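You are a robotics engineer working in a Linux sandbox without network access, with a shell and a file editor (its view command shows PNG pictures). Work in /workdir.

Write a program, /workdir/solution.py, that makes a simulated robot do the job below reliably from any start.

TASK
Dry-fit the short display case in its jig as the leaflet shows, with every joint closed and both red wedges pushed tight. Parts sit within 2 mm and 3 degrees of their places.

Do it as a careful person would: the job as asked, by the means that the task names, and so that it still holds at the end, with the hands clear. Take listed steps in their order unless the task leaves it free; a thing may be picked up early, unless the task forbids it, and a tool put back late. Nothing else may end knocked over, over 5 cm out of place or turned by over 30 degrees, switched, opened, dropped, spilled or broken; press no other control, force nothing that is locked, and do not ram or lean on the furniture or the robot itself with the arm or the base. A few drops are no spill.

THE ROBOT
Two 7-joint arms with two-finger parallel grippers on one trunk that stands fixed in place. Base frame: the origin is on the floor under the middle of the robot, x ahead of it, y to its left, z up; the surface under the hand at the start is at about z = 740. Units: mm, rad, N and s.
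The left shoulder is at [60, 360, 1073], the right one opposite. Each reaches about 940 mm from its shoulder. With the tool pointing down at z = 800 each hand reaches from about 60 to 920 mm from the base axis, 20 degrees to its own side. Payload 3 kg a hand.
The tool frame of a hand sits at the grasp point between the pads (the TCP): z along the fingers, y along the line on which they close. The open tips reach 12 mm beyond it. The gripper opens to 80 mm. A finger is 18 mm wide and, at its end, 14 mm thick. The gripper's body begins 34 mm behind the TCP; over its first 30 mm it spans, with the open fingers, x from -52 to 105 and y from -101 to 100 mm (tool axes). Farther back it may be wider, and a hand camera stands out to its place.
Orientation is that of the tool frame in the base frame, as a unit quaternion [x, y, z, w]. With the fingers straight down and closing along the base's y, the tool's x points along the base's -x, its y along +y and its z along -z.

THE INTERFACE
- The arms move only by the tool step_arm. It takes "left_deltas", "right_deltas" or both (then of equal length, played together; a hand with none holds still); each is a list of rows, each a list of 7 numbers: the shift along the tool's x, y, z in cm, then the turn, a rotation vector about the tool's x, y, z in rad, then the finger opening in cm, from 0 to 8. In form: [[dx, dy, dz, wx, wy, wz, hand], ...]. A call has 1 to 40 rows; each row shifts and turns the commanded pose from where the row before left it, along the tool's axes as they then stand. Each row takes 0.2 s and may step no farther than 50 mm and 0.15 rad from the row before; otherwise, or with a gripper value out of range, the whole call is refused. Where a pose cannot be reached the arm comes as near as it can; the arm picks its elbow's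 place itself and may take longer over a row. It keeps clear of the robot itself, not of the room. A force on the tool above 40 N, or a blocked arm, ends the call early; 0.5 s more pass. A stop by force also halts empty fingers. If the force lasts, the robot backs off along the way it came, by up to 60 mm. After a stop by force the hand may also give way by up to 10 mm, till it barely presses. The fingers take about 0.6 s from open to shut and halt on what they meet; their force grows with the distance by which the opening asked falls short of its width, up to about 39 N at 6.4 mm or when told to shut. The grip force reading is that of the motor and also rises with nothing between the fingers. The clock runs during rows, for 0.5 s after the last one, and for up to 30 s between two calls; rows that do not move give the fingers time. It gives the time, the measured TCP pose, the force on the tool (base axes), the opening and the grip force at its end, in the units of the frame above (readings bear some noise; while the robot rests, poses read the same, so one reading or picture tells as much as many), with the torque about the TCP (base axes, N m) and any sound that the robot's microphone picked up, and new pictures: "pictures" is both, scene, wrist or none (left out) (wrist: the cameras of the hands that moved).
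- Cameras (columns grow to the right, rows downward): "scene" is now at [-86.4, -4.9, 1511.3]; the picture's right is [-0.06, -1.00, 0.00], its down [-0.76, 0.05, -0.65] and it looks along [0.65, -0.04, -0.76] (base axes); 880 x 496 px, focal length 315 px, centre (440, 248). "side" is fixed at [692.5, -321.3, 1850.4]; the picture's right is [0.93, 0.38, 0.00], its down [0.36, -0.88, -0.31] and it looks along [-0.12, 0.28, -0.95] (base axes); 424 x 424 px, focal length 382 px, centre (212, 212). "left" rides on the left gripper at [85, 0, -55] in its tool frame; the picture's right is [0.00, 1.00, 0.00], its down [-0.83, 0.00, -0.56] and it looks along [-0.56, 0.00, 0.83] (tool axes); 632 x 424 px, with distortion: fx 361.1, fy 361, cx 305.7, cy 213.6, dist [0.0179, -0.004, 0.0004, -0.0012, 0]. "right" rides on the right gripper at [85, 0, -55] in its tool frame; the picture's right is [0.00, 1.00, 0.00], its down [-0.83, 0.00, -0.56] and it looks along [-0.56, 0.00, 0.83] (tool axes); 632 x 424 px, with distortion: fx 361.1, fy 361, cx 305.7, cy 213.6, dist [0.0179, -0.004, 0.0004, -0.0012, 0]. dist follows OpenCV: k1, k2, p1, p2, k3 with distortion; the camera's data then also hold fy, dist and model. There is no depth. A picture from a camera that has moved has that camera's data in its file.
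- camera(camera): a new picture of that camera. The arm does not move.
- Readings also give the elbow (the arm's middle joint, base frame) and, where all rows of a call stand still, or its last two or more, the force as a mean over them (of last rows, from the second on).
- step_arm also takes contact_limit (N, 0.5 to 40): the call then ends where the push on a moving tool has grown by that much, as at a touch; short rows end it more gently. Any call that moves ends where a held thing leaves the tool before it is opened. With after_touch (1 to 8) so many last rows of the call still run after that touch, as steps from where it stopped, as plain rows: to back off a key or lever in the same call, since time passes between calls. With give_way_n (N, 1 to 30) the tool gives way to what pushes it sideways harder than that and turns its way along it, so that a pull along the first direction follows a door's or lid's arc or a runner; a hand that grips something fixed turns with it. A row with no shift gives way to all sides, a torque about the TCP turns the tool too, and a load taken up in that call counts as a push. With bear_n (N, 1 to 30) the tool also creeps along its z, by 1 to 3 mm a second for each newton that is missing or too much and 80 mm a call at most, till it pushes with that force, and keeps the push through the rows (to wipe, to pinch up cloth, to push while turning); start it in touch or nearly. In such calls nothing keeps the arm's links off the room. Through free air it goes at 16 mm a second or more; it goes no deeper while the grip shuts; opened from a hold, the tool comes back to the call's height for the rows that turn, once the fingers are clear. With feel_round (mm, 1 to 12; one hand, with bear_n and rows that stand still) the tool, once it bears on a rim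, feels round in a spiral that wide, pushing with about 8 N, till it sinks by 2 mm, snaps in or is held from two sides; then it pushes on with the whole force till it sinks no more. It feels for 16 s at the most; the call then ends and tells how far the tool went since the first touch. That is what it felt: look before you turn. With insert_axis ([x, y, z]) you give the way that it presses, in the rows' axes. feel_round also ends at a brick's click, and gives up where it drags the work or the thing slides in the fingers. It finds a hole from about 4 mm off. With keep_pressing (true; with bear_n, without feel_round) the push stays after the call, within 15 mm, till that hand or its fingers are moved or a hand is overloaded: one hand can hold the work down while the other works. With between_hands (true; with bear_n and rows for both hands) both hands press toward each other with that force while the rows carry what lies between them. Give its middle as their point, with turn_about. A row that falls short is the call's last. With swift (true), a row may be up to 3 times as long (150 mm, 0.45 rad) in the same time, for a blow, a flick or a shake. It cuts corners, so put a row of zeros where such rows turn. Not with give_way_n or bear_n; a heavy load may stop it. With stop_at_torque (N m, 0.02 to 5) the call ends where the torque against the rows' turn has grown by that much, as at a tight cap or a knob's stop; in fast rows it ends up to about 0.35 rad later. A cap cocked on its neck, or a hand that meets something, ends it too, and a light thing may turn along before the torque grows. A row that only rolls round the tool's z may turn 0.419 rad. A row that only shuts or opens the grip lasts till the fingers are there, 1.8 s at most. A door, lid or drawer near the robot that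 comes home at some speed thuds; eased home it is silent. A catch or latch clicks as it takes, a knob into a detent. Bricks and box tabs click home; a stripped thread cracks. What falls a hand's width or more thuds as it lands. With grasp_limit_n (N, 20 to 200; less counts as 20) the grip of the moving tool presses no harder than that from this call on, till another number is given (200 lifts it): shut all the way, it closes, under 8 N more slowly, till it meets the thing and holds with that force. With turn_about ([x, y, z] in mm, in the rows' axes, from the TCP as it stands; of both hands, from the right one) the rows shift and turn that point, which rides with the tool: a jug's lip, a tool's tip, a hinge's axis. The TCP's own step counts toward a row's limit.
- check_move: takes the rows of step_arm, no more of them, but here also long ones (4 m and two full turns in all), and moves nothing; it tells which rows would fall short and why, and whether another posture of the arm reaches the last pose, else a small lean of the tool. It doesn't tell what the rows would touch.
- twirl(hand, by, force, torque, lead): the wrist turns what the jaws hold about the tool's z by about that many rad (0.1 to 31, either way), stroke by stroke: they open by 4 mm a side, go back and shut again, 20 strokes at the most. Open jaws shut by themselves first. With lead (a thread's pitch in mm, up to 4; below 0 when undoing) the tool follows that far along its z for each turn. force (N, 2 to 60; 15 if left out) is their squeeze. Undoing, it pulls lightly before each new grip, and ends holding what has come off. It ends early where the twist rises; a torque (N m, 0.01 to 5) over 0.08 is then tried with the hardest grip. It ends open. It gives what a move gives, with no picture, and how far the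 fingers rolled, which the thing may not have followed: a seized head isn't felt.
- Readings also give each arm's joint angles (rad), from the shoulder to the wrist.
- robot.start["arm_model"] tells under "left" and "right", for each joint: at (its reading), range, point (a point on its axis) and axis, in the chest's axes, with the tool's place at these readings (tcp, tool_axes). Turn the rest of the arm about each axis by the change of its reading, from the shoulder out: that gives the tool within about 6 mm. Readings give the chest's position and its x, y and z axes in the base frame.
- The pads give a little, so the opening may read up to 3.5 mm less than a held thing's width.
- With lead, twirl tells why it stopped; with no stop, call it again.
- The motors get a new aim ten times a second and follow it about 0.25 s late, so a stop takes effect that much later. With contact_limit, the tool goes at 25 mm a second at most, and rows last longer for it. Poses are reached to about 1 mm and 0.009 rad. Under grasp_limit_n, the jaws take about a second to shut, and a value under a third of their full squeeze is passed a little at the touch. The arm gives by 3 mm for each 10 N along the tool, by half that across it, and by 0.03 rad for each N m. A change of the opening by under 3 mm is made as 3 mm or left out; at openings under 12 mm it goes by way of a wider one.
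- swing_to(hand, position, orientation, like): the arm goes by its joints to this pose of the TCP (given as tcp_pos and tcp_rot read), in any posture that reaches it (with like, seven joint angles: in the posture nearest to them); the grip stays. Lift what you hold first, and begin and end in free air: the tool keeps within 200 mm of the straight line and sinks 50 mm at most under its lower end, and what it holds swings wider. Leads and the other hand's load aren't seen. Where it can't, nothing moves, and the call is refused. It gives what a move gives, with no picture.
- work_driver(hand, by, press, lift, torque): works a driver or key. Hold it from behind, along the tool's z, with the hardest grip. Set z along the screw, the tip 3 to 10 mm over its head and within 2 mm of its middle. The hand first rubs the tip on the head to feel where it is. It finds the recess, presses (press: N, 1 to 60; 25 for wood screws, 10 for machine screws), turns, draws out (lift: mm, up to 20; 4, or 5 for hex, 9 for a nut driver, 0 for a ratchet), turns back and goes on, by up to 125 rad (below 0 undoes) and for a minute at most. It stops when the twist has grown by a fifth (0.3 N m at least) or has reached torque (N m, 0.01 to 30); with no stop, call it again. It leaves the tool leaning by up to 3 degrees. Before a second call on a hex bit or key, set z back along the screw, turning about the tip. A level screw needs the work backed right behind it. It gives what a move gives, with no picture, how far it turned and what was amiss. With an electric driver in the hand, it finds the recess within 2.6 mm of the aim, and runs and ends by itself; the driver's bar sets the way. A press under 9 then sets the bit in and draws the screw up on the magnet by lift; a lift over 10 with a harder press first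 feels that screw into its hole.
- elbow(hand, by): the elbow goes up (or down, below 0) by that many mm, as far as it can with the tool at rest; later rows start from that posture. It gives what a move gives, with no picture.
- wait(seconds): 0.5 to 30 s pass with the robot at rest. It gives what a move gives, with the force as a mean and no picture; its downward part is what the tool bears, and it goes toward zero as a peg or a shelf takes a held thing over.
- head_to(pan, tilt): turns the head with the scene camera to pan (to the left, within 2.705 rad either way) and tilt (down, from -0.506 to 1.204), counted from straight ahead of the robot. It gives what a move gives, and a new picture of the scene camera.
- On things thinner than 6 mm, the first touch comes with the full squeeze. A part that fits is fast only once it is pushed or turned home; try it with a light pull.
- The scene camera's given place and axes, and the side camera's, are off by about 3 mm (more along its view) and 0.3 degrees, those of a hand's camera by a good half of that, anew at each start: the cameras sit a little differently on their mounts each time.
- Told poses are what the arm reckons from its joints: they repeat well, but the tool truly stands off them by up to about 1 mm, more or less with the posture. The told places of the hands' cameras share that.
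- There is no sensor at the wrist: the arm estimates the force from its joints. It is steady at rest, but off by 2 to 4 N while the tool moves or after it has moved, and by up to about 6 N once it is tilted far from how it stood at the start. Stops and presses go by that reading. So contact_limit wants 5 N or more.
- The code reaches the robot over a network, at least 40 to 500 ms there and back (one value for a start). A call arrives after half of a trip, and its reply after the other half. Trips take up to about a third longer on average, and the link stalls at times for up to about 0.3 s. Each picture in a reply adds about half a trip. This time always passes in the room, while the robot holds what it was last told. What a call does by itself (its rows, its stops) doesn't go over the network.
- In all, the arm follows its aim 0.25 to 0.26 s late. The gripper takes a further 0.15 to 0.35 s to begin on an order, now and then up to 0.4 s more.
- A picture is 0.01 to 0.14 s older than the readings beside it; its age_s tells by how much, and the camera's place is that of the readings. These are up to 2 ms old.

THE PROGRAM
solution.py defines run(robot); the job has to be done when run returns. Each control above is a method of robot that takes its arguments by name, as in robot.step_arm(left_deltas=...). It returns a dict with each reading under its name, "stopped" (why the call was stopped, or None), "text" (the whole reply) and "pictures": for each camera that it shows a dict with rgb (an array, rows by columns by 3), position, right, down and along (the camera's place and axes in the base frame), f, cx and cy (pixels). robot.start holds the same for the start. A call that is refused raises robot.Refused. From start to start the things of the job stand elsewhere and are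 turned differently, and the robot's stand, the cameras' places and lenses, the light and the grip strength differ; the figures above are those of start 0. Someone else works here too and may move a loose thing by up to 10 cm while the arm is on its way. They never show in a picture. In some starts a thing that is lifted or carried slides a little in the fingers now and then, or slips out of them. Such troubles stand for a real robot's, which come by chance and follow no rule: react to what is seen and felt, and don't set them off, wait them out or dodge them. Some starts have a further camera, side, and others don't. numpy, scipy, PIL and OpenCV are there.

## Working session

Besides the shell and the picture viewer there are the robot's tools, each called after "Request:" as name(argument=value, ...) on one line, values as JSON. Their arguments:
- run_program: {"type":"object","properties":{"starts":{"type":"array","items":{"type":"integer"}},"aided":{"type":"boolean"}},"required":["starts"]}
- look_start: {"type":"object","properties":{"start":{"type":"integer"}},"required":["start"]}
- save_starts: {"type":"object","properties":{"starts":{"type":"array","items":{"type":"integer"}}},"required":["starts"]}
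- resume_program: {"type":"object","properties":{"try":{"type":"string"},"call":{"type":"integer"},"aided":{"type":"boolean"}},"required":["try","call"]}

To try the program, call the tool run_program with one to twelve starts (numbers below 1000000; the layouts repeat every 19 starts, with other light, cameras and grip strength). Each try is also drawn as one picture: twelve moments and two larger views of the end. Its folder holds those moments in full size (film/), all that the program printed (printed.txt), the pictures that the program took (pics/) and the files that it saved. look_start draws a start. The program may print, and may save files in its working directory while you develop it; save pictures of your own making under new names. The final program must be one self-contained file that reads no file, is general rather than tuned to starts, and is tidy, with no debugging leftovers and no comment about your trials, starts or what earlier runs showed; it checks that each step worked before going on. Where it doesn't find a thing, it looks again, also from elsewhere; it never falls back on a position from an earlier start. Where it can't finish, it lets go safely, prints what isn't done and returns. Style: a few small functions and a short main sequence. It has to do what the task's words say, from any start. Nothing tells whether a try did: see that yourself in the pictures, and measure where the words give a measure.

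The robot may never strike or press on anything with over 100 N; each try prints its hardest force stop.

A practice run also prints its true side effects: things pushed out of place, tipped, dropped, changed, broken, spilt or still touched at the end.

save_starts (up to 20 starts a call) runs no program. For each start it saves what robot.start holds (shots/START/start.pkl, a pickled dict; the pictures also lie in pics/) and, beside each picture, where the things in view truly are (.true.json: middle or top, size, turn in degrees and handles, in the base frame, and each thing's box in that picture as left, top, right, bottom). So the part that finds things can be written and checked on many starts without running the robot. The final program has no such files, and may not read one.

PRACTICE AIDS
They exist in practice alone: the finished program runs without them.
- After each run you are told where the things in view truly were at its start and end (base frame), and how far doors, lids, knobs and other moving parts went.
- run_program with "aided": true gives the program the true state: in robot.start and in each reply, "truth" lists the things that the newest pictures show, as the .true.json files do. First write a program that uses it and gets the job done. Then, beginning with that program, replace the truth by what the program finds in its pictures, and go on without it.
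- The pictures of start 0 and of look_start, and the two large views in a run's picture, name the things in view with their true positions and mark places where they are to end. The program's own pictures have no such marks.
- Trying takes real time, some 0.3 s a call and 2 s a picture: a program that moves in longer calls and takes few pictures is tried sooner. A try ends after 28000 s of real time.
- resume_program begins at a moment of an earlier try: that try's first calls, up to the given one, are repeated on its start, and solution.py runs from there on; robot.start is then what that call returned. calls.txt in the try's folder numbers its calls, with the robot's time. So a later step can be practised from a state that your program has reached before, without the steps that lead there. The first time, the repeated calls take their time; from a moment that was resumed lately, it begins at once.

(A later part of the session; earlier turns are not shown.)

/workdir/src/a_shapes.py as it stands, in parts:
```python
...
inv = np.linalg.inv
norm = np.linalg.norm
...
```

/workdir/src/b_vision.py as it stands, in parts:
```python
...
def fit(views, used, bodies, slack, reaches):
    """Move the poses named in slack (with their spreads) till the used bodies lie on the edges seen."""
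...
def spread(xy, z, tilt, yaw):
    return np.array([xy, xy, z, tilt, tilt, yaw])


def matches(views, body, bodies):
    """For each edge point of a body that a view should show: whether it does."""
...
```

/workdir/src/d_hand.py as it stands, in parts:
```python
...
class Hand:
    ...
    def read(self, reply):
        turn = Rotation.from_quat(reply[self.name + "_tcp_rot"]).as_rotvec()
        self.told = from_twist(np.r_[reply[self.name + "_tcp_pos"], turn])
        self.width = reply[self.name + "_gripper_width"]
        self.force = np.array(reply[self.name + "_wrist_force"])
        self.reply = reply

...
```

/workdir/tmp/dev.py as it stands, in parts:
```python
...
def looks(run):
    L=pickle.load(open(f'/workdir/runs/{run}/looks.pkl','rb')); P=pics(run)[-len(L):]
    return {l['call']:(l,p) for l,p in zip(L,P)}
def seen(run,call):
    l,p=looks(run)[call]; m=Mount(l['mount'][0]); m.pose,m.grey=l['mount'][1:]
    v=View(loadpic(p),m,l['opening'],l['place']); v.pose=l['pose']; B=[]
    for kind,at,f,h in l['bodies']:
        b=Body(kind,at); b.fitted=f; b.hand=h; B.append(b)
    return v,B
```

Request:
run_program(starts=[0,4,8,10,11,13,18,2,7,17])

```text
start 0: the program ran to its end; ended at 707 s after 332 calls; force stops 0; side effects: case wedge1 is still touched; picture: runs/019_start0/film.png
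truly, at the start (base frame, mm): grooved cherry side middle [683.0, 10.0, 766.0], turned -90.0 degrees; grooved cherry side middle [730.0, 99.0, 766.0], turned 91.0 degrees; cherry end piece middle [494.0, 235.0, 766.0], turned 88.0 degrees; red wedge middle [684.0, -254.0, 752.0], turned 79.0 degrees; cherry end piece middle [521.0, -242.0, 766.0], turned -95.0 degrees; red wedge middle [743.0, -370.0, 752.0], turned 157.0 degrees; walnut back board middle [552.0, 496.0, 759.0], turned -98.0 degrees; walnut back board middle [541.0, 419.0, 759.0], turned -98.0 degrees; walnut back board middle [530.0, 342.0, 759.0], turned -98.0 degrees; walnut back board middle [725.0, 472.0, 759.0], turned -98.0 degrees; walnut back board middle [714.0, 395.0, 759.0], turned -98.0 degrees; walnut back board middle [703.0, 317.0, 759.0], turned -98.0 degrees; short maple divider middle [520.0, -304.0, 769.0], turned -99.0 degrees; short maple divider middle [516.0, -334.0, 769.0], turned -99.0 degrees; short maple divider middle [511.0, -364.0, 769.0], turned -99.0 degrees; short maple divider middle [507.0, -393.0, 769.0], turned -99.0 degrees
truly, at the end (base frame, mm): grooved cherry side middle [612.0, 10.0, 778.0], turned -90.0 degrees; grooved cherry side middle [468.0, 11.0, 778.0], turned 90.0 degrees; cherry end piece middle [540.0, 163.0, 778.0], turned 90.0 degrees; red wedge middle [405.0, 23.0, 788.0], turned -90.0 degrees; cherry end piece middle [540.0, -142.0, 778.0], turned -90.0 degrees; red wedge middle [401.0, 18.0, 764.0], turned -89.0 degrees; walnut back board middle [541.0, -61.0, 761.0], turned -90.0 degrees; walnut back board middle [541.0, 35.0, 761.0], turned -90.0 degrees; walnut back board middle [541.0, 130.0, 761.0], turned -90.0 degrees; walnut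 back board middle [541.0, -109.0, 761.0], turned -90.0 degrees; walnut back board middle [541.0, -13.0, 761.0], turned -90.0 degrees; walnut back board middle [541.0, 82.0, 761.0], turned -90.0 degrees; short maple divider middle [520.0, -304.0, 769.0], turned -99.0 degrees; short maple divider middle [516.0, -334.0, 769.0], turned -99.0 degrees; short maple divider middle [511.0, -364.0, 769.0], turned -99.0 degrees; short maple divider middle [507.0, -393.0, 769.0], turned -99.0 degrees
TROUBLE 19 lay_wedge a part slipped out of the right hand
TROUBLE 19 lay_wedge the wedge did not come down where it should
TROUBLE 19 lay_wedge still holding

start 4: the program ran to its end; ended at 417 s after 163 calls; force stops 0; side effects: case back5 is still touched; picture: runs/019_start4/film.png
truly, at the start (base frame, mm): grooved cherry side middle [683.0, 18.0, 766.0], turned -88.0 degrees; grooved cherry side middle [738.0, 110.0, 766.0], turned 84.0 degrees; cherry end piece middle [458.0, 245.0, 766.0], turned 97.0 degrees; red wedge middle [787.0, -302.0, 752.0], turned -100.0 degrees; cherry end piece middle [545.0, -228.0, 766.0], turned -90.0 degrees; red wedge middle [684.0, -226.0, 752.0], turned 66.0 degrees; walnut back board middle [535.0, 499.0, 759.0], turned -94.0 degrees; walnut back board middle [530.0, 421.0, 759.0], turned -94.0 degrees; walnut back board middle [524.0, 343.0, 759.0], turned -94.0 degrees; walnut back board middle [710.0, 487.0, 759.0], turned -94.0 degrees; walnut back board middle [704.0, 409.0, 759.0], turned -94.0 degrees; walnut back board middle [699.0, 331.0, 759.0], turned -94.0 degrees; short maple divider middle [550.0, -294.0, 769.0], turned -106.0 degrees; short maple divider middle [542.0, -323.0, 769.0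], turned -106.0 degrees; short maple divider middle [534.0, -352.0, 769.0], turned -106.0 degrees; short maple divider middle [526.0, -381.0, 769.0], turned -106.0 degrees
truly, at the end (base frame, mm): grooved cherry side middle [611.0, 11.0, 778.0], turned -90.0 degrees; grooved cherry side middle [738.0, 110.0, 766.0], turned 84.0 degrees; cherry end piece middle [540.0, 163.0, 778.0], turned 90.0 degrees; red wedge middle [787.0, -302.0, 752.0], turned -100.0 degrees; cherry end piece middle [545.0, -228.0, 766.0], turned -90.0 degrees; red wedge middle [684.0, -226.0, 752.0], turned 66.0 degrees; walnut back board middle [535.0, 499.0, 759.0], turned -94.0 degrees; walnut back board middle [518.0, 32.0, 763.0], turned -90.0 degrees; walnut back board middle [516.0, 130.0, 761.0], turned -91.0 degrees; walnut back board middle [710.0, 487.0, 759.0], turned -94.0 degrees; walnut back board middle [516.0, -15.0, 768.0], turned -90.0 degrees; walnut back board middle [524.0, 82.0, 761.0], turned -91.0 degrees; short maple divider middle [550.0, -294.0, 769.0], turned -106.0 degrees; short maple divider middle [542.0, -323.0, 769.0], turned -106.0 degrees; short maple divider middle [534.0, -352.0, 769.0], turned -106.0 degrees; short maple divider middle [526.0, -381.0, 769.0], turned -106.0 degrees
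TROUBLE 10 lay_board the board did not come down where it should
TROUBLE 10 lay_board still holding

start 8: the program ran to its end; ended at 468 s after 183 calls; force stops 1, the hardest at 40 N; side effects: none; picture: runs/019_start8/film.png
truly, at the start (base frame, mm): grooved cherry side middle [644.0, 87.0, 766.0], turned -89.0 degrees; grooved cherry side middle [681.0, 140.0, 766.0], turned 91.0 degrees; cherry end piece middle [518.0, 656.0, 766.0], turned -81.0 degrees; red wedge middle [730.0, -168.0, 752.0], turned -129.0 degrees; cherry end piece middle [473.0, -150.0, 766.0], turned -95.0 degrees; red wedge middle [598.0, -408.0, 752.0], turned -25.0 degrees; walnut back board middle [494.0, 541.0, 759.0], turned -89.0 degrees; walnut back board middle [495.0, 463.0, 759.0], turned -89.0 degrees; walnut back board middle [496.0, 385.0, 759.0], turned -89.0 degrees; walnut back board middle [669.0, 542.0, 759.0], turned -89.0 degrees; walnut back board middle [670.0, 464.0, 759.0], turned -89.0 degrees; walnut back board middle [671.0, 386.0, 759.0], turned -89.0 degrees; short maple divider middle [450.0, -224.0, 769.0], turned -89.0 degrees; short maple divider middle [450.0, -254.0, 769.0], turned -89.0 degrees; short maple divider middle [451.0, -284.0, 769.0], turned -89.0 degrees; short maple divider middle [451.0, -314.0, 769.0], turned -89.0 degrees
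truly, at the end (base frame, mm): grooved cherry side middle [562.0, 111.0, 778.0], turned -90.0 degrees; grooved cherry side middle [681.0, 140.0, 766.0], turned 91.0 degrees; cherry end piece middle [518.0, 656.0, 766.0], turned -81.0 degrees; red wedge middle [730.0, -168.0, 752.0], turned -129.0 degrees; cherry end piece middle [490.0, 263.0, 778.0], turned 90.0 degrees; red wedge middle [598.0, -408.0, 752.0], turned -25.0 degrees; walnut back board middle [494.0, 541.0, 759.0], turned -89.0 degrees; walnut back board middle [495.0, 463.0, 759.0], turned -89.0 degrees; walnut back board middle [462.0, 229.0, 761.0], turned -90.0 degrees; walnut back board middle [669.0, 542.0, 759.0], turned -89.0 degrees; walnut back board middle [670.0, 464.0, 759.0], turned -89.0 degrees; walnut back board middle [671.0, 386.0, 759.0], turned -89.0 degrees; short maple divider middle [450.0, -224.0, 769.0], turned -89.0 degrees; short maple divider middle [450.0, -254.0, 769.0], turned -89.0 degrees; short maple divider middle [451.0, -284.0, 769.0], turned -89.0 degrees; short maple divider middle [451.0, -314.0, 769.0], turned -89.0 degrees
TROUBLE 6 lay_board no board can be gripped
TROUBLE 6 lay_board no board can be gripped
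TROUBLE 6 lay_board no board can be gripped
TROUBLE 6 lay_board no board can be gripped

start 10: the program ran to its end; ended at 422 s after 187 calls; force stops 0; side effects: none; picture: runs/019_start10/film.png
truly, at the start (base frame, mm): grooved cherry side middle [723.0, 131.0, 766.0], turned -92.0 degrees; grooved cherry side middle [794.0, 125.0, 766.0], turned 96.0 degrees; cherry end piece middle [583.0, 338.0, 766.0], turned 87.0 degrees; red wedge middle [736.0, -197.0, 752.0], turned 3.0 degrees; cherry end piece middle [535.0, -109.0, 766.0], turned -87.0 degrees; red wedge middle [666.0, -377.0, 752.0], turned 28.0 degrees; walnut back board middle [529.0, 610.0, 759.0], turned -103.0 degrees; walnut back board middle [512.0, 534.0, 759.0], turned -103.0 degrees; walnut back board middle [494.0, 458.0, 759.0], turned -103.0 degrees; walnut back board middle [700.0, 571.0, 759.0], turned -103.0 degrees; walnut back board middle [682.0, 495.0, 759.0], turned -103.0 degrees; walnut back board middle [665.0, 419.0, 759.0], turned -103.0 degrees; short maple divider middle [510.0, -168.0, 769.0], turned -82.0 degrees; short maple divider middle [514.0, -198.0, 769.0], turned -82.0 degrees; short maple divider middle [518.0, -228.0, 769.0], turned -82.0 degrees; short maple divider middle [522.0, -257.0, 769.0], turned -82.0 degrees
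truly, at the end (base frame, mm): grooved cherry side middle [661.0, 111.0, 778.0], turned -90.0 degrees; grooved cherry side middle [794.0, 125.0, 766.0], turned 96.0 degrees; cherry end piece middle [590.0, 263.0, 778.0], turned 90.0 degrees; red wedge middle [736.0, -197.0, 752.0], turned 3.0 degrees; cherry end piece middle [535.0, -109.0, 766.0], turned -87.0 degrees; red wedge middle [666.0, -377.0, 752.0], turned 28.0 degrees; walnut back board middle [529.0, 610.0, 759.0], turned -103.0 degrees; walnut back board middle [512.0, 534.0, 759.0], turned -103.0 degrees; walnut back board middle [494.0, 458.0, 759.0], turned -103.0 degrees; walnut back board middle [700.0, 571.0, 759.0], turned -103.0 degrees; walnut back board middle [682.0, 495.0, 759.0], turned -103.0 degrees; walnut back board middle [568.0, 229.0, 761.0], turned -90.0 degrees; short maple divider middle [510.0, -168.0, 769.0], turned -82.0 degrees; short maple divider middle [514.0, -198.0, 769.0], turned -82.0 degrees; short maple divider middle [518.0, -228.0, 769.0], turned -82.0 degrees; short maple divider middle [522.0, -257.0, 769.0], turned -82.0 degrees
TROUBLE 6 lay_board no board can be gripped
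TROUBLE 6 lay_board no board can be gripped
TROUBLE 6 lay_board no board can be gripped
TROUBLE 6 lay_board no board can be gripped

start 11: the program ran to its end; ended at 460 s after 185 calls; force stops 0; side effects: none; picture: runs/019_start11/film.png
truly, at the start (base frame, mm): grooved cherry side middle [830.0, -115.0, 766.0], turned -97.0 degrees; grooved cherry side middle [765.0, 83.0, 766.0], turned 91.0 degrees; cherry end piece middle [505.0, 284.0, 766.0], turned 92.0 degrees; red wedge middle [742.0, -181.0, 752.0], turned -73.0 degrees; cherry end piece middle [544.0, -180.0, 766.0], turned -96.0 degrees; red wedge middle [694.0, -332.0, 752.0], turned 19.0 degrees; walnut back board middle [586.0, 514.0, 759.0], turned -79.0 degrees; walnut back board middle [601.0, 438.0, 759.0], turned -79.0 degrees; walnut back board middle [616.0, 361.0, 759.0], turned -79.0 degrees; walnut back board middle [758.0, 548.0, 759.0], turned -79.0 degrees; walnut back board middle [773.0, 471.0, 759.0], turned -79.0 degrees; walnut back board middle [788.0, 395.0, 759.0], turned -79.0 degrees; short maple divider middle [537.0, -265.0, 769.0], turned -82.0 degrees; short maple divider middle [542.0, -294.0, 769.0], turned -82.0 degrees; short maple divider middle [546.0, -324.0, 769.0], turned -82.0 degrees; short maple divider middle [550.0, -354.0, 769.0], turned -82.0 degrees
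truly, at the end (base frame, mm): grooved cherry side middle [662.0, 60.0, 778.0], turned -90.0 degrees; grooved cherry side middle [765.0, 83.0, 766.0], turned 91.0 degrees; cherry end piece middle [590.0, 213.0, 778.0], turned 90.0 degrees; red wedge middle [742.0, -181.0, 752.0], turned -73.0 degrees; cherry end piece middle [544.0, -180.0, 766.0], turned -96.0 degrees; red wedge middle [694.0, -332.0, 752.0], turned 19.0 degrees; walnut back board middle [586.0, 514.0, 759.0], turned -79.0 degrees; walnut back board middle [601.0, 438.0, 759.0], turned -79.0 degrees; walnut back board middle [560.0, 178.0, 761.0], turned -90.0 degrees; walnut back board middle [758.0, 548.0, 759.0], turned -79.0 degrees; walnut back board middle [773.0, 471.0, 759.0], turned -79.0 degrees; walnut back board middle [788.0, 395.0, 759.0], turned -79.0 degrees; short maple divider middle [537.0, -265.0, 769.0], turned -82.0 degrees; short maple divider middle [542.0, -294.0, 769.0], turned -82.0 degrees; short maple divider middle [546.0, -324.0, 769.0], turned -82.0 degrees; short maple divider middle [550.0, -354.0, 769.0], turned -82.0 degrees
TROUBLE 6 lay_board no board can be gripped
TROUBLE 6 lay_board no board can be gripped
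TROUBLE 6 lay_board no board can be gripped
TROUBLE 6 lay_board no board can be gripped

start 13: the program ran to its end; ended at 1075 s after 456 calls; force stops 0; side effects: none; picture: runs/019_start13/film.png
truly, at the start (base frame, mm): grooved cherry side middle [729.0, -58.0, 766.0], turned -93.0 degrees; grooved cherry side middle [777.0, 35.0, 766.0], turned 90.0 degrees; cherry end piece middle [525.0, 300.0, 766.0], turned 85.0 degrees; red wedge middle [832.0, -253.0, 752.0], turned 110.0 degrees; cherry end piece middle [804.0, -363.0, 766.0], turned -85.0 degrees; red wedge middle [701.0, -489.0, 752.0], turned 0.0 degrees; walnut back board middle [591.0, 562.0, 759.0], turned -96.0 degrees; walnut back board middle [583.0, 485.0, 759.0], turned -96.0 degrees; walnut back board middle [576.0, 407.0, 759.0], turned -96.0 degrees; walnut back board middle [765.0, 545.0, 759.0], turned -96.0 degrees; walnut back board middle [758.0, 468.0, 759.0], turned -96.0 degrees; walnut back board middle [750.0, 390.0, 759.0], turned -96.0 degrees; short maple divider middle [526.0, -273.0, 769.0], turned -76.0 degrees; short maple divider middle [534.0, -302.0, 769.0], turned -76.0 degrees; short maple divider middle [541.0, -332.0, 769.0], turned -76.0 degrees; short maple divider middle [548.0, -361.0, 769.0], turned -76.0 degrees
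truly, at the end (base frame, mm): grooved cherry side middle [662.0, 61.0, 778.0], turned -90.0 degrees; grooved cherry side middle [518.0, 61.0, 778.0], turned 90.0 degrees; cherry end piece middle [590.0, 213.0, 778.0], turned 90.0 degrees; red wedge middle [489.0, -26.0, 764.0], turned -90.0 degrees; cherry end piece middle [590.0, -91.0, 778.0], turned -90.0 degrees; red wedge middle [489.0, 174.0, 764.0], turned -90.0 degrees; walnut back board middle [591.0, -11.0, 761.0], turned -90.0 degrees; walnut back board middle [591.0, 84.0, 761.0], turned -90.0 degrees; walnut back board middle [591.0, 180.0, 761.0], turned -90.0 degrees; walnut back board middle [591.0, -59.0, 761.0], turned -90.0 degrees; walnut back board middle [591.0, 37.0, 761.0], turned -90.0 degrees; walnut back board middle [591.0, 132.0, 761.0], turned -90.0 degrees; short maple divider middle [590.0, 169.0, 784.0], turned -90.0 degrees; short maple divider middle [591.0, 133.0, 784.0], turned -90.0 degrees; short maple divider middle [590.0, 97.0, 784.0], turned -90.0 degrees; short maple divider middle [591.0, 61.0, 784.0], turned -90.0 degrees

start 18: the program ran to its end; ended at 499 s after 206 calls; force stops 0; side effects: none; picture: runs/019_start18/film.png
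truly, at the start (base frame, mm): grooved cherry side middle [674.0, 161.0, 766.0], turned -98.0 degrees; grooved cherry side middle [734.0, 69.0, 766.0], turned 91.0 degrees; cherry end piece middle [535.0, 337.0, 766.0], turned 94.0 degrees; red wedge middle [770.0, -212.0, 752.0], turned 2.0 degrees; cherry end piece middle [563.0, -112.0, 766.0], turned -95.0 degrees; red wedge middle [545.0, -462.0, 752.0], turned 84.0 degrees; walnut back board middle [479.0, 609.0, 759.0], turned -92.0 degrees; walnut back board middle [476.0, 531.0, 759.0], turned -92.0 degrees; walnut back board middle [473.0, 453.0, 759.0], turned -92.0 degrees; walnut back board middle [654.0, 603.0, 759.0], turned -92.0 degrees; walnut back board middle [651.0, 525.0, 759.0], turned -92.0 degrees; walnut back board middle [648.0, 447.0, 759.0], turned -92.0 degrees; short maple divider middle [603.0, -186.0, 769.0], turned -79.0 degrees; short maple divider middle [608.0, -216.0, 769.0], turned -79.0 degrees; short maple divider middle [614.0, -245.0, 769.0], turned -79.0 degrees; short maple divider middle [619.0, -275.0, 769.0], turned -79.0 degrees
truly, at the end (base frame, mm): grooved cherry side middle [611.0, 110.0, 778.0], turned -90.0 degrees; grooved cherry side middle [734.0, 69.0, 766.0], turned 91.0 degrees; cherry end piece middle [540.0, 262.0, 778.0], turned 90.0 degrees; red wedge middle [770.0, -212.0, 752.0], turned 2.0 degrees; cherry end piece middle [563.0, -112.0, 766.0], turned -95.0 degrees; red wedge middle [545.0, -462.0, 752.0], turned 84.0 degrees; walnut back board middle [479.0, 609.0, 759.0], turned -92.0 degrees; walnut back board middle [476.0, 531.0, 759.0], turned -92.0 degrees; walnut back board middle [517.0, 230.0, 761.0], turned -91.0 degrees;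 walnut back board middle [654.0, 603.0, 759.0], turned -92.0 degrees; walnut back board middle [651.0, 525.0, 759.0], turned -92.0 degrees; walnut back board middle [517.0, 181.0, 761.0], turned -90.0 degrees; short maple divider middle [603.0, -186.0, 769.0], turned -79.0 degrees; short maple divider middle [608.0, -216.0, 769.0], turned -79.0 degrees; short maple divider middle [614.0, -245.0, 769.0], turned -79.0 degrees; short maple divider middle [619.0, -275.0, 769.0], turned -79.0 degrees
TROUBLE 8 lay_board no board can be gripped
TROUBLE 8 lay_board no board can be gripped
TROUBLE 8 lay_board no board can be gripped
TROUBLE 8 lay_board no board can be gripped

start 2: the program ran to its end; ended at 1047 s after 426 calls; force stops 0; side effects: none; picture: runs/019_start2/film.png
truly, at the start (base frame, mm): grooved cherry side middle [792.0, 79.0, 766.0], turned -89.0 degrees; grooved cherry side middle [841.0, 48.0, 766.0], turned 92.0 degrees; cherry end piece middle [703.0, 310.0, 766.0], turned 74.0 degrees; red wedge middle [911.0, -172.0, 752.0], turned -53.0 degrees; cherry end piece middle [645.0, -189.0, 766.0], turned -87.0 degrees; red wedge middle [719.0, -397.0, 752.0], turned 123.0 degrees; walnut back board middle [584.0, 552.0, 759.0], turned -92.0 degrees; walnut back board middle [582.0, 474.0, 759.0], turned -92.0 degrees; walnut back board middle [579.0, 396.0, 759.0], turned -92.0 degrees; walnut back board middle [759.0, 546.0, 759.0], turned -92.0 degrees; walnut back board middle [757.0, 468.0, 759.0], turned -92.0 degrees; walnut back board middle [754.0, 390.0, 759.0], turned -92.0 degrees; short maple divider middle [537.0, -233.0, 769.0], turned -91.0 degrees; short maple divider middle [536.0, -263.0, 769.0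], turned -91.0 degrees; short maple divider middle [536.0, -293.0, 769.0], turned -91.0 degrees; short maple divider middle [535.0, -323.0, 769.0], turned -91.0 degrees
truly, at the end (base frame, mm): grooved cherry side middle [712.0, 61.0, 778.0], turned -90.0 degrees; grooved cherry side middle [568.0, 61.0, 778.0], turned 90.0 degrees; cherry end piece middle [640.0, 213.0, 778.0], turned 90.0 degrees; red wedge middle [928.0, -164.0, 752.0], turned -57.0 degrees; cherry end piece middle [640.0, -91.0, 778.0], turned -90.0 degrees; red wedge middle [539.0, 176.0, 764.0], turned -90.0 degrees; walnut back board middle [641.0, -11.0, 761.0], turned -90.0 degrees; walnut back board middle [641.0, 85.0, 761.0], turned -90.0 degrees; walnut back board middle [640.0, 180.0, 761.0], turned -90.0 degrees; walnut back board middle [641.0, -59.0, 761.0], turned -90.0 degrees; walnut back board middle [641.0, 37.0, 761.0], turned -90.0 degrees; walnut back board middle [641.0, 133.0, 761.0], turned -90.0 degrees; short maple divider middle [537.0, -233.0, 769.0], turned -91.0 degrees; short maple divider middle [536.0, -263.0, 769.0], turned -91.0 degrees; short maple divider middle [536.0, -293.0, 769.0], turned -91.0 degrees; short maple divider middle [535.0, -323.0, 769.0], turned -91.0 degrees
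TROUBLE 3 close_corner the fingers met something in the jig
TROUBLE 21 lay_wedge the wedge was not between the fingers
TROUBLE 21 lay_wedge no wedge can be gripped
TROUBLE 21 lay_wedge no wedge can be gripped
TROUBLE 21 lay_wedge no wedge can be gripped

start 7: the program ran to its end; ended at 480 s after 212 calls; force stops 1, the hardest at 40 N; side effects: none; picture: runs/019_start7/film.png
truly, at the start (base frame, mm): grooved cherry side middle [630.0, 100.0, 766.0], turned -87.0 degrees; grooved cherry side middle [692.0, 68.0, 766.0], turned 93.0 degrees; cherry end piece middle [472.0, 344.0, 766.0], turned 85.0 degrees; red wedge middle [635.0, -169.0, 752.0], turned 29.0 degrees; cherry end piece middle [562.0, -369.0, 766.0], turned -177.0 degrees; red wedge middle [727.0, -297.0, 752.0], turned 142.0 degrees; walnut back board middle [503.0, 584.0, 759.0], turned -83.0 degrees; walnut back board middle [513.0, 506.0, 759.0], turned -83.0 degrees; walnut back board middle [523.0, 429.0, 759.0], turned -83.0 degrees; walnut back board middle [677.0, 605.0, 759.0], turned -83.0 degrees; walnut back board middle [687.0, 528.0, 759.0], turned -83.0 degrees; walnut back board middle [696.0, 451.0, 759.0], turned -83.0 degrees; short maple divider middle [435.0, -142.0, 769.0], turned -83.0 degrees; short maple divider middle [439.0, -172.0, 769.0], turned -83.0 degrees; short maple divider middle [443.0, -202.0, 769.0], turned -83.0 degrees; short maple divider middle [447.0, -232.0, 769.0], turned -83.0 degrees
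truly, at the end (base frame, mm): grooved cherry side middle [561.0, 110.0, 778.0], turned -90.0 degrees; grooved cherry side middle [692.0, 68.0, 766.0], turned 93.0 degrees; cherry end piece middle [490.0, 263.0, 778.0], turned 90.0 degrees; red wedge middle [635.0, -169.0, 752.0], turned 29.0 degrees; cherry end piece middle [562.0, -369.0, 766.0], turned -177.0 degrees; red wedge middle [727.0, -297.0, 752.0], turned 142.0 degrees; walnut back board middle [503.0, 584.0, 759.0], turned -83.0 degrees; walnut back board middle [470.0, 181.0, 761.0], turned -90.0 degrees; walnut back board middle [462.0, 231.0, 761.0], turned -90.0 degrees; walnut back board middle [677.0, 605.0, 759.0], turned -83.0 degrees; walnut back board middle [687.0, 528.0, 759.0], turned -83.0 degrees; walnut back board middle [696.0, 451.0, 759.0], turned -83.0 degrees; short maple divider middle [435.0, -142.0, 769.0], turned -83.0 degrees; short maple divider middle [439.0, -172.0, 769.0], turned -83.0 degrees; short maple divider middle [443.0, -202.0, 769.0], turned -83.0 degrees; short maple divider middle [447.0, -232.0, 769.0], turned -83.0 degrees
TROUBLE 8 lay_board no board can be gripped
TROUBLE 8 lay_board no board can be gripped
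TROUBLE 8 lay_board no board can be gripped
TROUBLE 8 lay_board no board can be gripped

start 17: the program ran to its end; ended at 875 s after 400 calls; force stops 0; side effects: case wedge1 is still touched; picture: runs/019_start17/film.png
truly, at the start (base frame, mm): grooved cherry side middle [779.0, -11.0, 766.0], turned -95.0 degrees; grooved cherry side middle [829.0, -5.0, 766.0], turned 89.0 degrees; cherry end piece middle [741.0, 237.0, 766.0], turned -98.0 degrees; red wedge middle [828.0, -277.0, 752.0], turned -106.0 degrees; cherry end piece middle [617.0, -229.0, 766.0], turned -89.0 degrees; red wedge middle [747.0, -303.0, 752.0], turned -77.0 degrees; walnut back board middle [556.0, 474.0, 759.0], turned -79.0 degrees; walnut back board middle [571.0, 397.0, 759.0], turned -79.0 degrees; walnut back board middle [586.0, 321.0, 759.0], turned -79.0 degrees; walnut back board middle [727.0, 508.0, 759.0], turned -79.0 degrees; walnut back board middle [742.0, 432.0, 759.0], turned -79.0 degrees; walnut back board middle [758.0, 355.0, 759.0], turned -79.0 degrees; short maple divider middle [587.0, -275.0, 769.0], turned -92.0 degrees; short maple divider middle [586.0, -305.0, 769.0], turned -92.0 degrees; short maple divider middle [586.0, -335.0, 769.0], turned -92.0 degrees; short maple divider middle [585.0, -365.0, 769.0], turned -92.0 degrees
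truly, at the end (base frame, mm): grooved cherry side middle [712.0, 10.0, 778.0], turned -90.0 degrees; grooved cherry side middle [568.0, 11.0, 778.0], turned 90.0 degrees; cherry end piece middle [640.0, -142.0, 778.0], turned -90.0 degrees; red wedge middle [504.0, 20.0, 788.0], turned -90.0 degrees; cherry end piece middle [640.0, 163.0, 778.0], turned 90.0 degrees; red wedge middle [504.0, 20.0, 764.0], turned -91.0 degrees; walnut back board middle [641.0, -61.0, 761.0], turned -90.0 degrees; walnut back board middle [641.0, 35.0, 761.0], turned -90.0 degrees; walnut back board middle [641.0, 130.0, 761.0], turned -90.0 degrees; walnut back board middle [641.0, -109.0, 761.0], turned -90.0 degrees; walnut back board middle [641.0, -13.0, 761.0], turned -90.0 degrees; walnut back board middle [641.0, 83.0, 761.0], turned -90.0 degrees; short maple divider middle [587.0, -275.0, 769.0], turned -92.0 degrees; short maple divider middle [586.0, -305.0, 769.0], turned -92.0 degrees; short maple divider middle [586.0, -335.0, 769.0], turned -92.0 degrees; short maple divider middle [585.0, -365.0, 769.0], turned -92.0 degrees
TROUBLE 3 close_corner the fingers met something in the jig
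TROUBLE 14 lay_board a part slipped out of the left hand
TROUBLE 19 lay_wedge a part slipped out of the right hand
TROUBLE 19 lay_wedge the wedge did not come down where it should
TROUBLE 19 lay_wedge still holding
```

View /workdir/runs/019_start13/film.png

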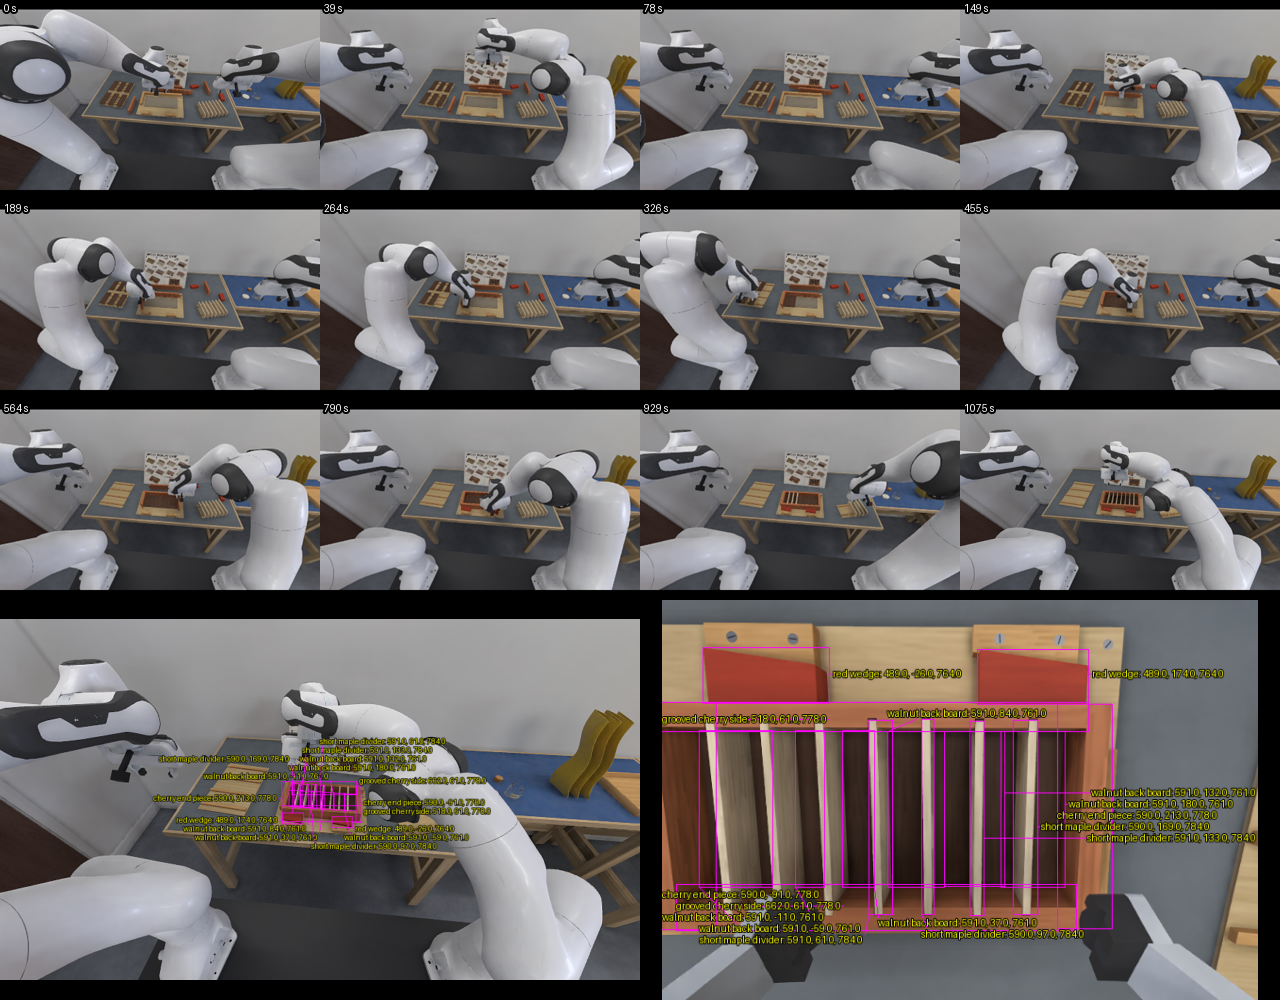

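```bash
cd /workdir && sed -n '/== 19/,$p' runs/019_start13/log.txt | grep -v "saved\|anchor" | cut -c1-170 | awk 'NR<75 || /measured/'
```

```text
c279 == 19 lay_wedge
c281 sight wedge right 25 (x-0 z23 p0 t0 yaw 176) (700.23,-489.48,739.83 yaw 0.30 tilt 0.00,-0.03) 1.0 moved [-0.51 -0.80 0.03 0.00 -0.01 0.21]
c284   gripped 36.6 [-0.4  0.3  2.8] [0.20 0.22 0.42 0.15 -0.01 0.19]
c287   gauge 0.99 [0.47 0.70 0.22 0.01 -0.07 0.01] (0.44,3.49,22.79 yaw 176.00 tilt 0.06,-0.01)
c288   lead True [-0.91 -0.75 -0.48] 0.01 -0.11 -0.12] [ 0.6 -0.6  1.6]
c289   lead True [-0.05  0.24  2.11] 0.17 -0.11 -0.12] [-1.4 -2.   7. ]
c291 took 21 s real, t = 682.9
c291 == 20 drive_wedge
c293   measured wedge (-136.20,11.96,-0.51 yaw -90.01 tilt 0.14,0.28) 0.97
c295   drag wedge right 1 (x-0 z36 p0 t0 yaw -4) touch 0.93 [-3.2 -2.9 10.1]
c296     steer [0.25 0.89 1.3 ] [-3.7 -0.6  5.5]
c298     steer [ 0.12 -0.21  1.5 ] [ 0.5 -2.9  6.4]
c300   measured wedge (-101.52,99.92,-0.70 yaw -90.01 tilt -0.01,0.13) 0.92
c305   push False [ 0.27 22.94  0.14] [ -8.4 -24.9   8. ]
c310   measured wedge (-100.44,116.62,-0.09 yaw -89.96 tilt -0.00,-0.01) 0.92
c310   measured side (72.61,0.84,0.00 yaw -89.99 tilt -0.09,0.31) 0.86
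c310   measured end (0.44,152.47,0.17 yaw 0.03 tilt -0.03,-0.16) 0.86
c310   measured end (0.45,-151.11,-0.19 yaw 179.99 tilt 0.06,-0.01) 0.93
c310   measured side (-71.62,0.80,0.05 yaw 90.01 tilt 0.02,0.23) 0.95
c310 took 38 s real, t = 734.3
c310 == 21 lay_wedge
c312 sight wedge right 62 (x-18 z29 p10 t6 yaw -74) (832.69,-253.97,739.86 yaw 110.31 tilt -0.01,-0.08) 1.0 moved [-0.60 -0.56 0.12 -0.01 -0.01 -0.09]
c315   gripped 34.1 [-1.4 -0.8  2. ] [0.89 -0.05 0.34 -0.14 0.12 0.06]
c318   gauge 0.81 [0.87 0.25 1.63 0.03 -0.06 -0.12] (12.78,3.00,33.05 yaw 175.94 tilt 10.10,-0.74)
c319   lead True [-0.28  0.03  0.34] 0.07 0.11 -0.10] [-0.9 -1.2  2.1]
c320   lead True [0.1  0.5  3.99] -0.33 0.04 -0.14] [-3.3 -3.2  9.6]
c322 took 20 s real, t = 766.9
c322 == 22 drive_wedge
c324   measured wedge (-134.26,-171.50,-0.53 yaw -90.14 tilt -0.04,-0.12) 0.94
c326   drag wedge right 1 (x-0 z36 p0 t0 yaw -4) touch 0.68 [-3.4 -2.3 11.4]
c327     steer [-0.09  0.47  1.86] [-4.3 -0.5  6.5]
c328     steer [ 0.7  -0.33  1.76] [ 0.1 -4.4  7.4]
c330   measured wedge (-100.89,-103.84,-0.47 yaw -89.96 tilt 0.00,0.12) 0.91
c335   push False [ 0.08 26.29 -0.2 ] [ -3.7 -16.9   6.1]
c340   measured wedge (-100.37,-83.35,-0.16 yaw -90.02 tilt -0.09,0.03) 1.0
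c340   measured side (72.66,0.79,0.03 yaw -89.96 tilt -0.06,0.31) 0.9
c340   measured end (0.56,152.44,0.14 yaw 0.03 tilt -0.02,-0.17) 0.88
c340   measured end (0.55,-151.19,-0.20 yaw 179.96 tilt 0.04,-0.01) 0.92
c340   measured side (-71.50,0.80,0.10 yaw 90.01 tilt 0.03,0.05) 0.95
c340 took 34 s real, t = 815.9
c340 == 23 divider
c342 sight divider right 4 (x0 z34 p0 t0 yaw 14) (526.17,-273.21,749.30 yaw 13.78 tilt 0.00,0.02) 1.0 moved [0.29 -0.08 0.07 0.01 0.01 -0.04]
c345   gripped 5.0 [-1.1 -0.9  2.6] [0.09 0.36 -0.20 0.12 0.13 -0.23]
c348   gauge 1.0 [0.11 0.57 -0.05 0.10 0.01 0.01] (-0.05,0.51,34.15 yaw 0.01 tilt -0.12,0.10)
c350   lead True [0.26 0.43 3.23] 0.09 -0.11 -0.08] [ 0.  -1.   5.8]
c351   lead True [-0.25 -1.77  0.47] -0.25 0.23 -0.05] [-1.8 -4.8  3.3]
c352   lead True [-0.   -0.04  0.05] -0.12 -0.00 0.03] [-0.4 -2.9  1.3]
c353   lead True [-0.21  0.25  0.55] -0.00 -0.00 0.03] [ 0.2 -1.   3.8]
c354   lead True [0.26 0.32 2.85] 0.11 -0.12 0.03] [-0.6 -1.9  7.1]
c356 took 30 s real, t = 852.9
c356 == 24 divider
c358 sight divider right 4 (x0 z34 p0 t0 yaw 14) (532.96,-302.40,749.38 yaw 13.77 tilt -0.01,-0.03) 1.0 moved [-0.05 -0.09 0.12 -0.01 -0.00 -0.05]
c361   gripped 5.0 [-0.1 -0.3  2.5] [-0.23 -0.07 0.08 -0.10 -0.37 0.11]
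c364   gauge 1.0 [-0.49 0.52 -0.08 0.17 0.01 0.04] (-0.04,0.41,33.85 yaw 0.04 tilt 0.37,0.17)
c366   lead True [0.58 0.48 3.43] -0.16 0.04 -0.05] [-4.1 -2.2  9. ]
c367   lead True [ 0.02 -1.85 -1.04] -0.39 0.14 0.07] [-4.3 -3.4  3.6]
c368   lead True [ 0.31  0.01 -0.29] -0.26 0.16 0.09] [-2.2 -0.8  2.5]
c369   lead True [ 0.24  0.03 -0.59] -0.14 0.27 0.09] [-1.3 -0.6  1.9]
c370   lead True [0.41 0.13 3.01] -0.14 0.16 0.09] [-3.5 -3.5  8.5]
c372 took 30 s real, t = 888.5
c372 == 25 divider
c374 sight divider right 4 (x0 z34 p0 t0 yaw 14) (540.17,-331.60,749.42 yaw 13.76 tilt -0.00,-0.02) 1.0 moved [-0.22 -0.08 0.13 -0.01 -0.00 -0.05]
c377   gripped 5.0 [ 0.1 -1.9  1.3] [-0.22 -0.07 -0.18 -0.02 -0.00 0.10]
c380   gauge 1.0 [-0.48 0.52 -0.10 0.20 0.01 0.02] (-0.25,0.39,34.08 yaw 0.02 tilt 0.02,0.20)
c382   lead True [-0.23  0.35  3.36] 0.12 0.00 0.11] [-0.7 -1.4  8. ]
c383   lead True [-0.13 -1.38 -0.02] -0.10 0.00 0.11] [-0.3 -3.9  2.9]
c384   lead True [-0.    0.37 -0.04] -0.08 -0.21 0.11] [-0.7 -0.5  0.9]
c385   lead True [-0.2   0.67 -0.03] 0.03 -0.21 0.11] [-0.5 -0.2  2.7]
c386   lead True [-0.27  0.47  2.87] 0.03 -0.10 0.11] [-1.7 -2.9  7.5]
c388 took 27 s real, t = 924.6
c388 == 26 divider
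c390 sight divider right 4 (x0 z34 p0 t0 yaw 14) (547.33,-360.56,749.32 yaw 13.81 tilt -0.01,-0.05) 1.0 moved [-0.17 0.06 0.11 -0.00 -0.00 0.03]
c393   gripped 5.2 [-1.2 -1.4  1.7] [-0.32 0.16 0.22 -0.05 -0.01 -0.20]
c396   gauge 1.0 [-0.52 0.47 -0.07 0.14 0.01 0.07] (-0.19,0.39,33.71 yaw 0.07 tilt 0.02,0.14)
c456   measured side (72.64,0.62,-0.08 yaw -90.01 tilt -0.08,0.26) 0.82
c456   measured end (0.44,152.24,0.03 yaw 0.03 tilt 0.01,-0.15) 0.9
c456   measured board (0.98,118.87,6.62 yaw -0.05 tilt -0.02,0.11) 1.0
c456   measured board (-5.14,71.14,6.94 yaw 0.09 tilt -0.04,-0.39) 0.98
c456   measured board (-4.84,23.53,6.33 yaw 0.31 tilt 0.03,-0.24) 1.0
c456   measured board (-4.99,-24.54,6.56 yaw -0.24 tilt 0.03,-0.37) 0.92
c456   measured board (1.03,-71.13,6.41 yaw -0.16 tilt 0.03,-0.26) 1.0
c456   measured board (-4.02,-120.26,5.54 yaw 0.30 tilt -0.09,0.17) 0.91
c456   measured end (0.57,-151.43,-0.19 yaw 179.99 tilt 0.02,-0.03) 0.89
c456   measured side (-71.41,0.34,0.21 yaw 90.00 tilt 0.06,-0.03) 0.89
c456   measured wedge (-100.58,114.42,-0.30 yaw -89.98 tilt 0.04,-0.01) 0.97
c456   measured wedge (-100.51,-85.51,-0.24 yaw -90.10 tilt -0.19,0.04) 1.0
c456   measured divider (0.55,108.75,11.97 yaw 0.02 tilt 0.09,0.08) 0.99
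c456   measured divider (0.92,72.43,12.11 yaw 0.14 tilt -0.15,-0.21) 0.99
c456   measured divider (0.50,36.77,11.75 yaw 0.09 tilt 0.09,0.11) 0.97
c456   measured divider (0.56,0.67,11.99 yaw 0.12 tilt -0.11,0.07) 1.0
c456   measured divider (0.92,-35.24,11.82 yaw 0.05 tilt -0.07,0.03) 0.98
c456   measured divider (0.81,-71.39,12.24 yaw 0.07 tilt -0.12,0.23) 0.99
c456   measured divider (0.76,-107.09,12.17 yaw 0.01 tilt -0.14,-0.02) 1.0
```

```bash
cd /workdir && cat > tmp/t10.py <<'EOF'
exec(open('/workdir/tmp/dev.py').read())
run=sys.argv[1]; L=looks(run)
import re
T={int(m[0]):float(m[1]) for m in re.findall(r'^\s*(\d+)\D.*?t\s*=?\s*([\d.]+)',open(f'runs/{run}/calls.txt').read(),re.M)}
for c in L:
    if c<int(sys.argv[2]): continue
    v,B=seen(run,c); J=B[0]; ws=[b for b in B if b.kind=='wedge' and b.fitted]
    if norm((inv(J.pose)@v.pose)[:2,3])>260: continue
    use=[J]+[b for b in B if b.fitted and b.kind in('side','end','wedge')]
    fit([v],use,B,{v:spread(.5,.5,.0008,.0008),**{b:spread(3,.2,.002,.01) for b in use[1:]}},(7,5,4,3,2,2))
    print(c,T.get(c),[(b.kind[0],*np.round((inv(J.pose)@b.pose)[:2,3],2).tolist(),len(matches([v],b,B))) for b in use[1:] if b.kind!='end'])
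EOF
head -3 runs/019_start13/calls.txt; sed -n '300,306p' runs/019_start13/calls.txt | cut -c1-200; OMP_NUM_THREADS=1 python tmp/t10.py 019_start13 300
```

```text
1 2.3 s step_arm
2 6.9 s step_arm
3 7.1 s camera
300 711.2 s camera
301 713.8 s step_arm
302 714.1 s camera
303 715.8 s step_arm
304 718.4 s step_arm
305 725.8 s step_arm
306 728.7 s step_arm
300 None [('s', 71.87, 0.94, 81), ('s', -71.52, 0.62, 181), ('w', -101.23, 99.87, 76)]
302 None [('s', 71.18, 1.05, 57), ('s', -71.61, 0.51, 246), ('w', -101.64, 99.85, 92)]
308 None [('s', 72.63, 0.63, 262), ('s', -71.57, 0.62, 315), ('w', -100.41, 116.18, 42)]
310 None [('s', 72.7, 0.49, 244), ('s', -71.58, 0.41, 303), ('w', -100.47, 116.06, 43)]
318 None [('s', 72.61, 0.84, 0), ('s', -71.38, 0.94, 104), ('w', -100.44, 116.62, 0)]
324 None [('s', 72.03, 0.59, 52), ('s', -71.44, 1.08, 165), ('w', -100.44, 116.62, 0), ('w', -134.58, -171.31, 101)]
330 None [('s', 72.13, 0.42, 88), ('s', -71.51, 0.59, 207), ('w', -100.44, 116.62, 0), ('w', -100.5, -98.85, 76)]
332 None [('s', 71.26, 0.05, 73), ('s', -71.52, 0.77, 175), ('w', -100.44, 116.62, 0), ('w', -101.18, -104.06, 93)]
338 None [('s', 72.67, 0.64, 264), ('s', -71.61, 0.63, 313), ('w', -100.41, 116.1, 35), ('w', -100.32, -83.49, 30)]
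340 None [('s', 72.67, 0.55, 256), ('s', -71.56, 0.55, 325), ('w', -100.44, 115.83, 42), ('w', -100.36, -83.67, 39)]
348 None [('s', 72.86, 0.59, 184), ('s', -71.27, 0.77, 94), ('w', -100.44, 116.62, 0), ('w', -100.37, -83.35, 0)]
364 None [('s', 73.26, 0.82, 214), ('s', -70.98, 0.85, 128), ('w', -100.44, 116.62, 0), ('w', -100.37, -83.35, 0)]
380 None [('s', 73.18, 0.71, 243), ('s', -70.96, 0.7, 115), ('w', -100.44, 116.62, 0), ('w', -100.37, -83.35, 0)]
396 None [('s', 73.13, 0.82, 256), ('s', -71.08, 0.86, 115), ('w', -100.44, 116.62, 0), ('w', -100.37, -83.35, 0)]
412 None [('s', 73.2, 0.68, 215), ('s', -71.04, 0.67, 116), ('w', -100.44, 116.62, 0), ('w', -100.37, -83.35, 0)]
428 None [('s', 73.03, 0.8, 162), ('s', -71.14, 0.76, 124), ('w', -100.44, 116.62, 0), ('w', -100.37, -83.35, 0)]
444 None [('s', 72.91, 0.7, 120), ('s', -71.31, 0.62, 82), ('w', -100.44, 116.62, 0), ('w', -100.37, -83.35, 0)]
454 None [('s', 72.57, 0.53, 198), ('s', -71.53, 0.47, 225), ('w', -100.53, 114.37, 42), ('w', -100.53, -85.45, 31)]
456 None [('s', 72.76, 0.58, 168), ('s', -71.41, 0.3, 200), ('w', -100.56, 114.3, 42), ('w', -100.5, -85.69, 40)]
```

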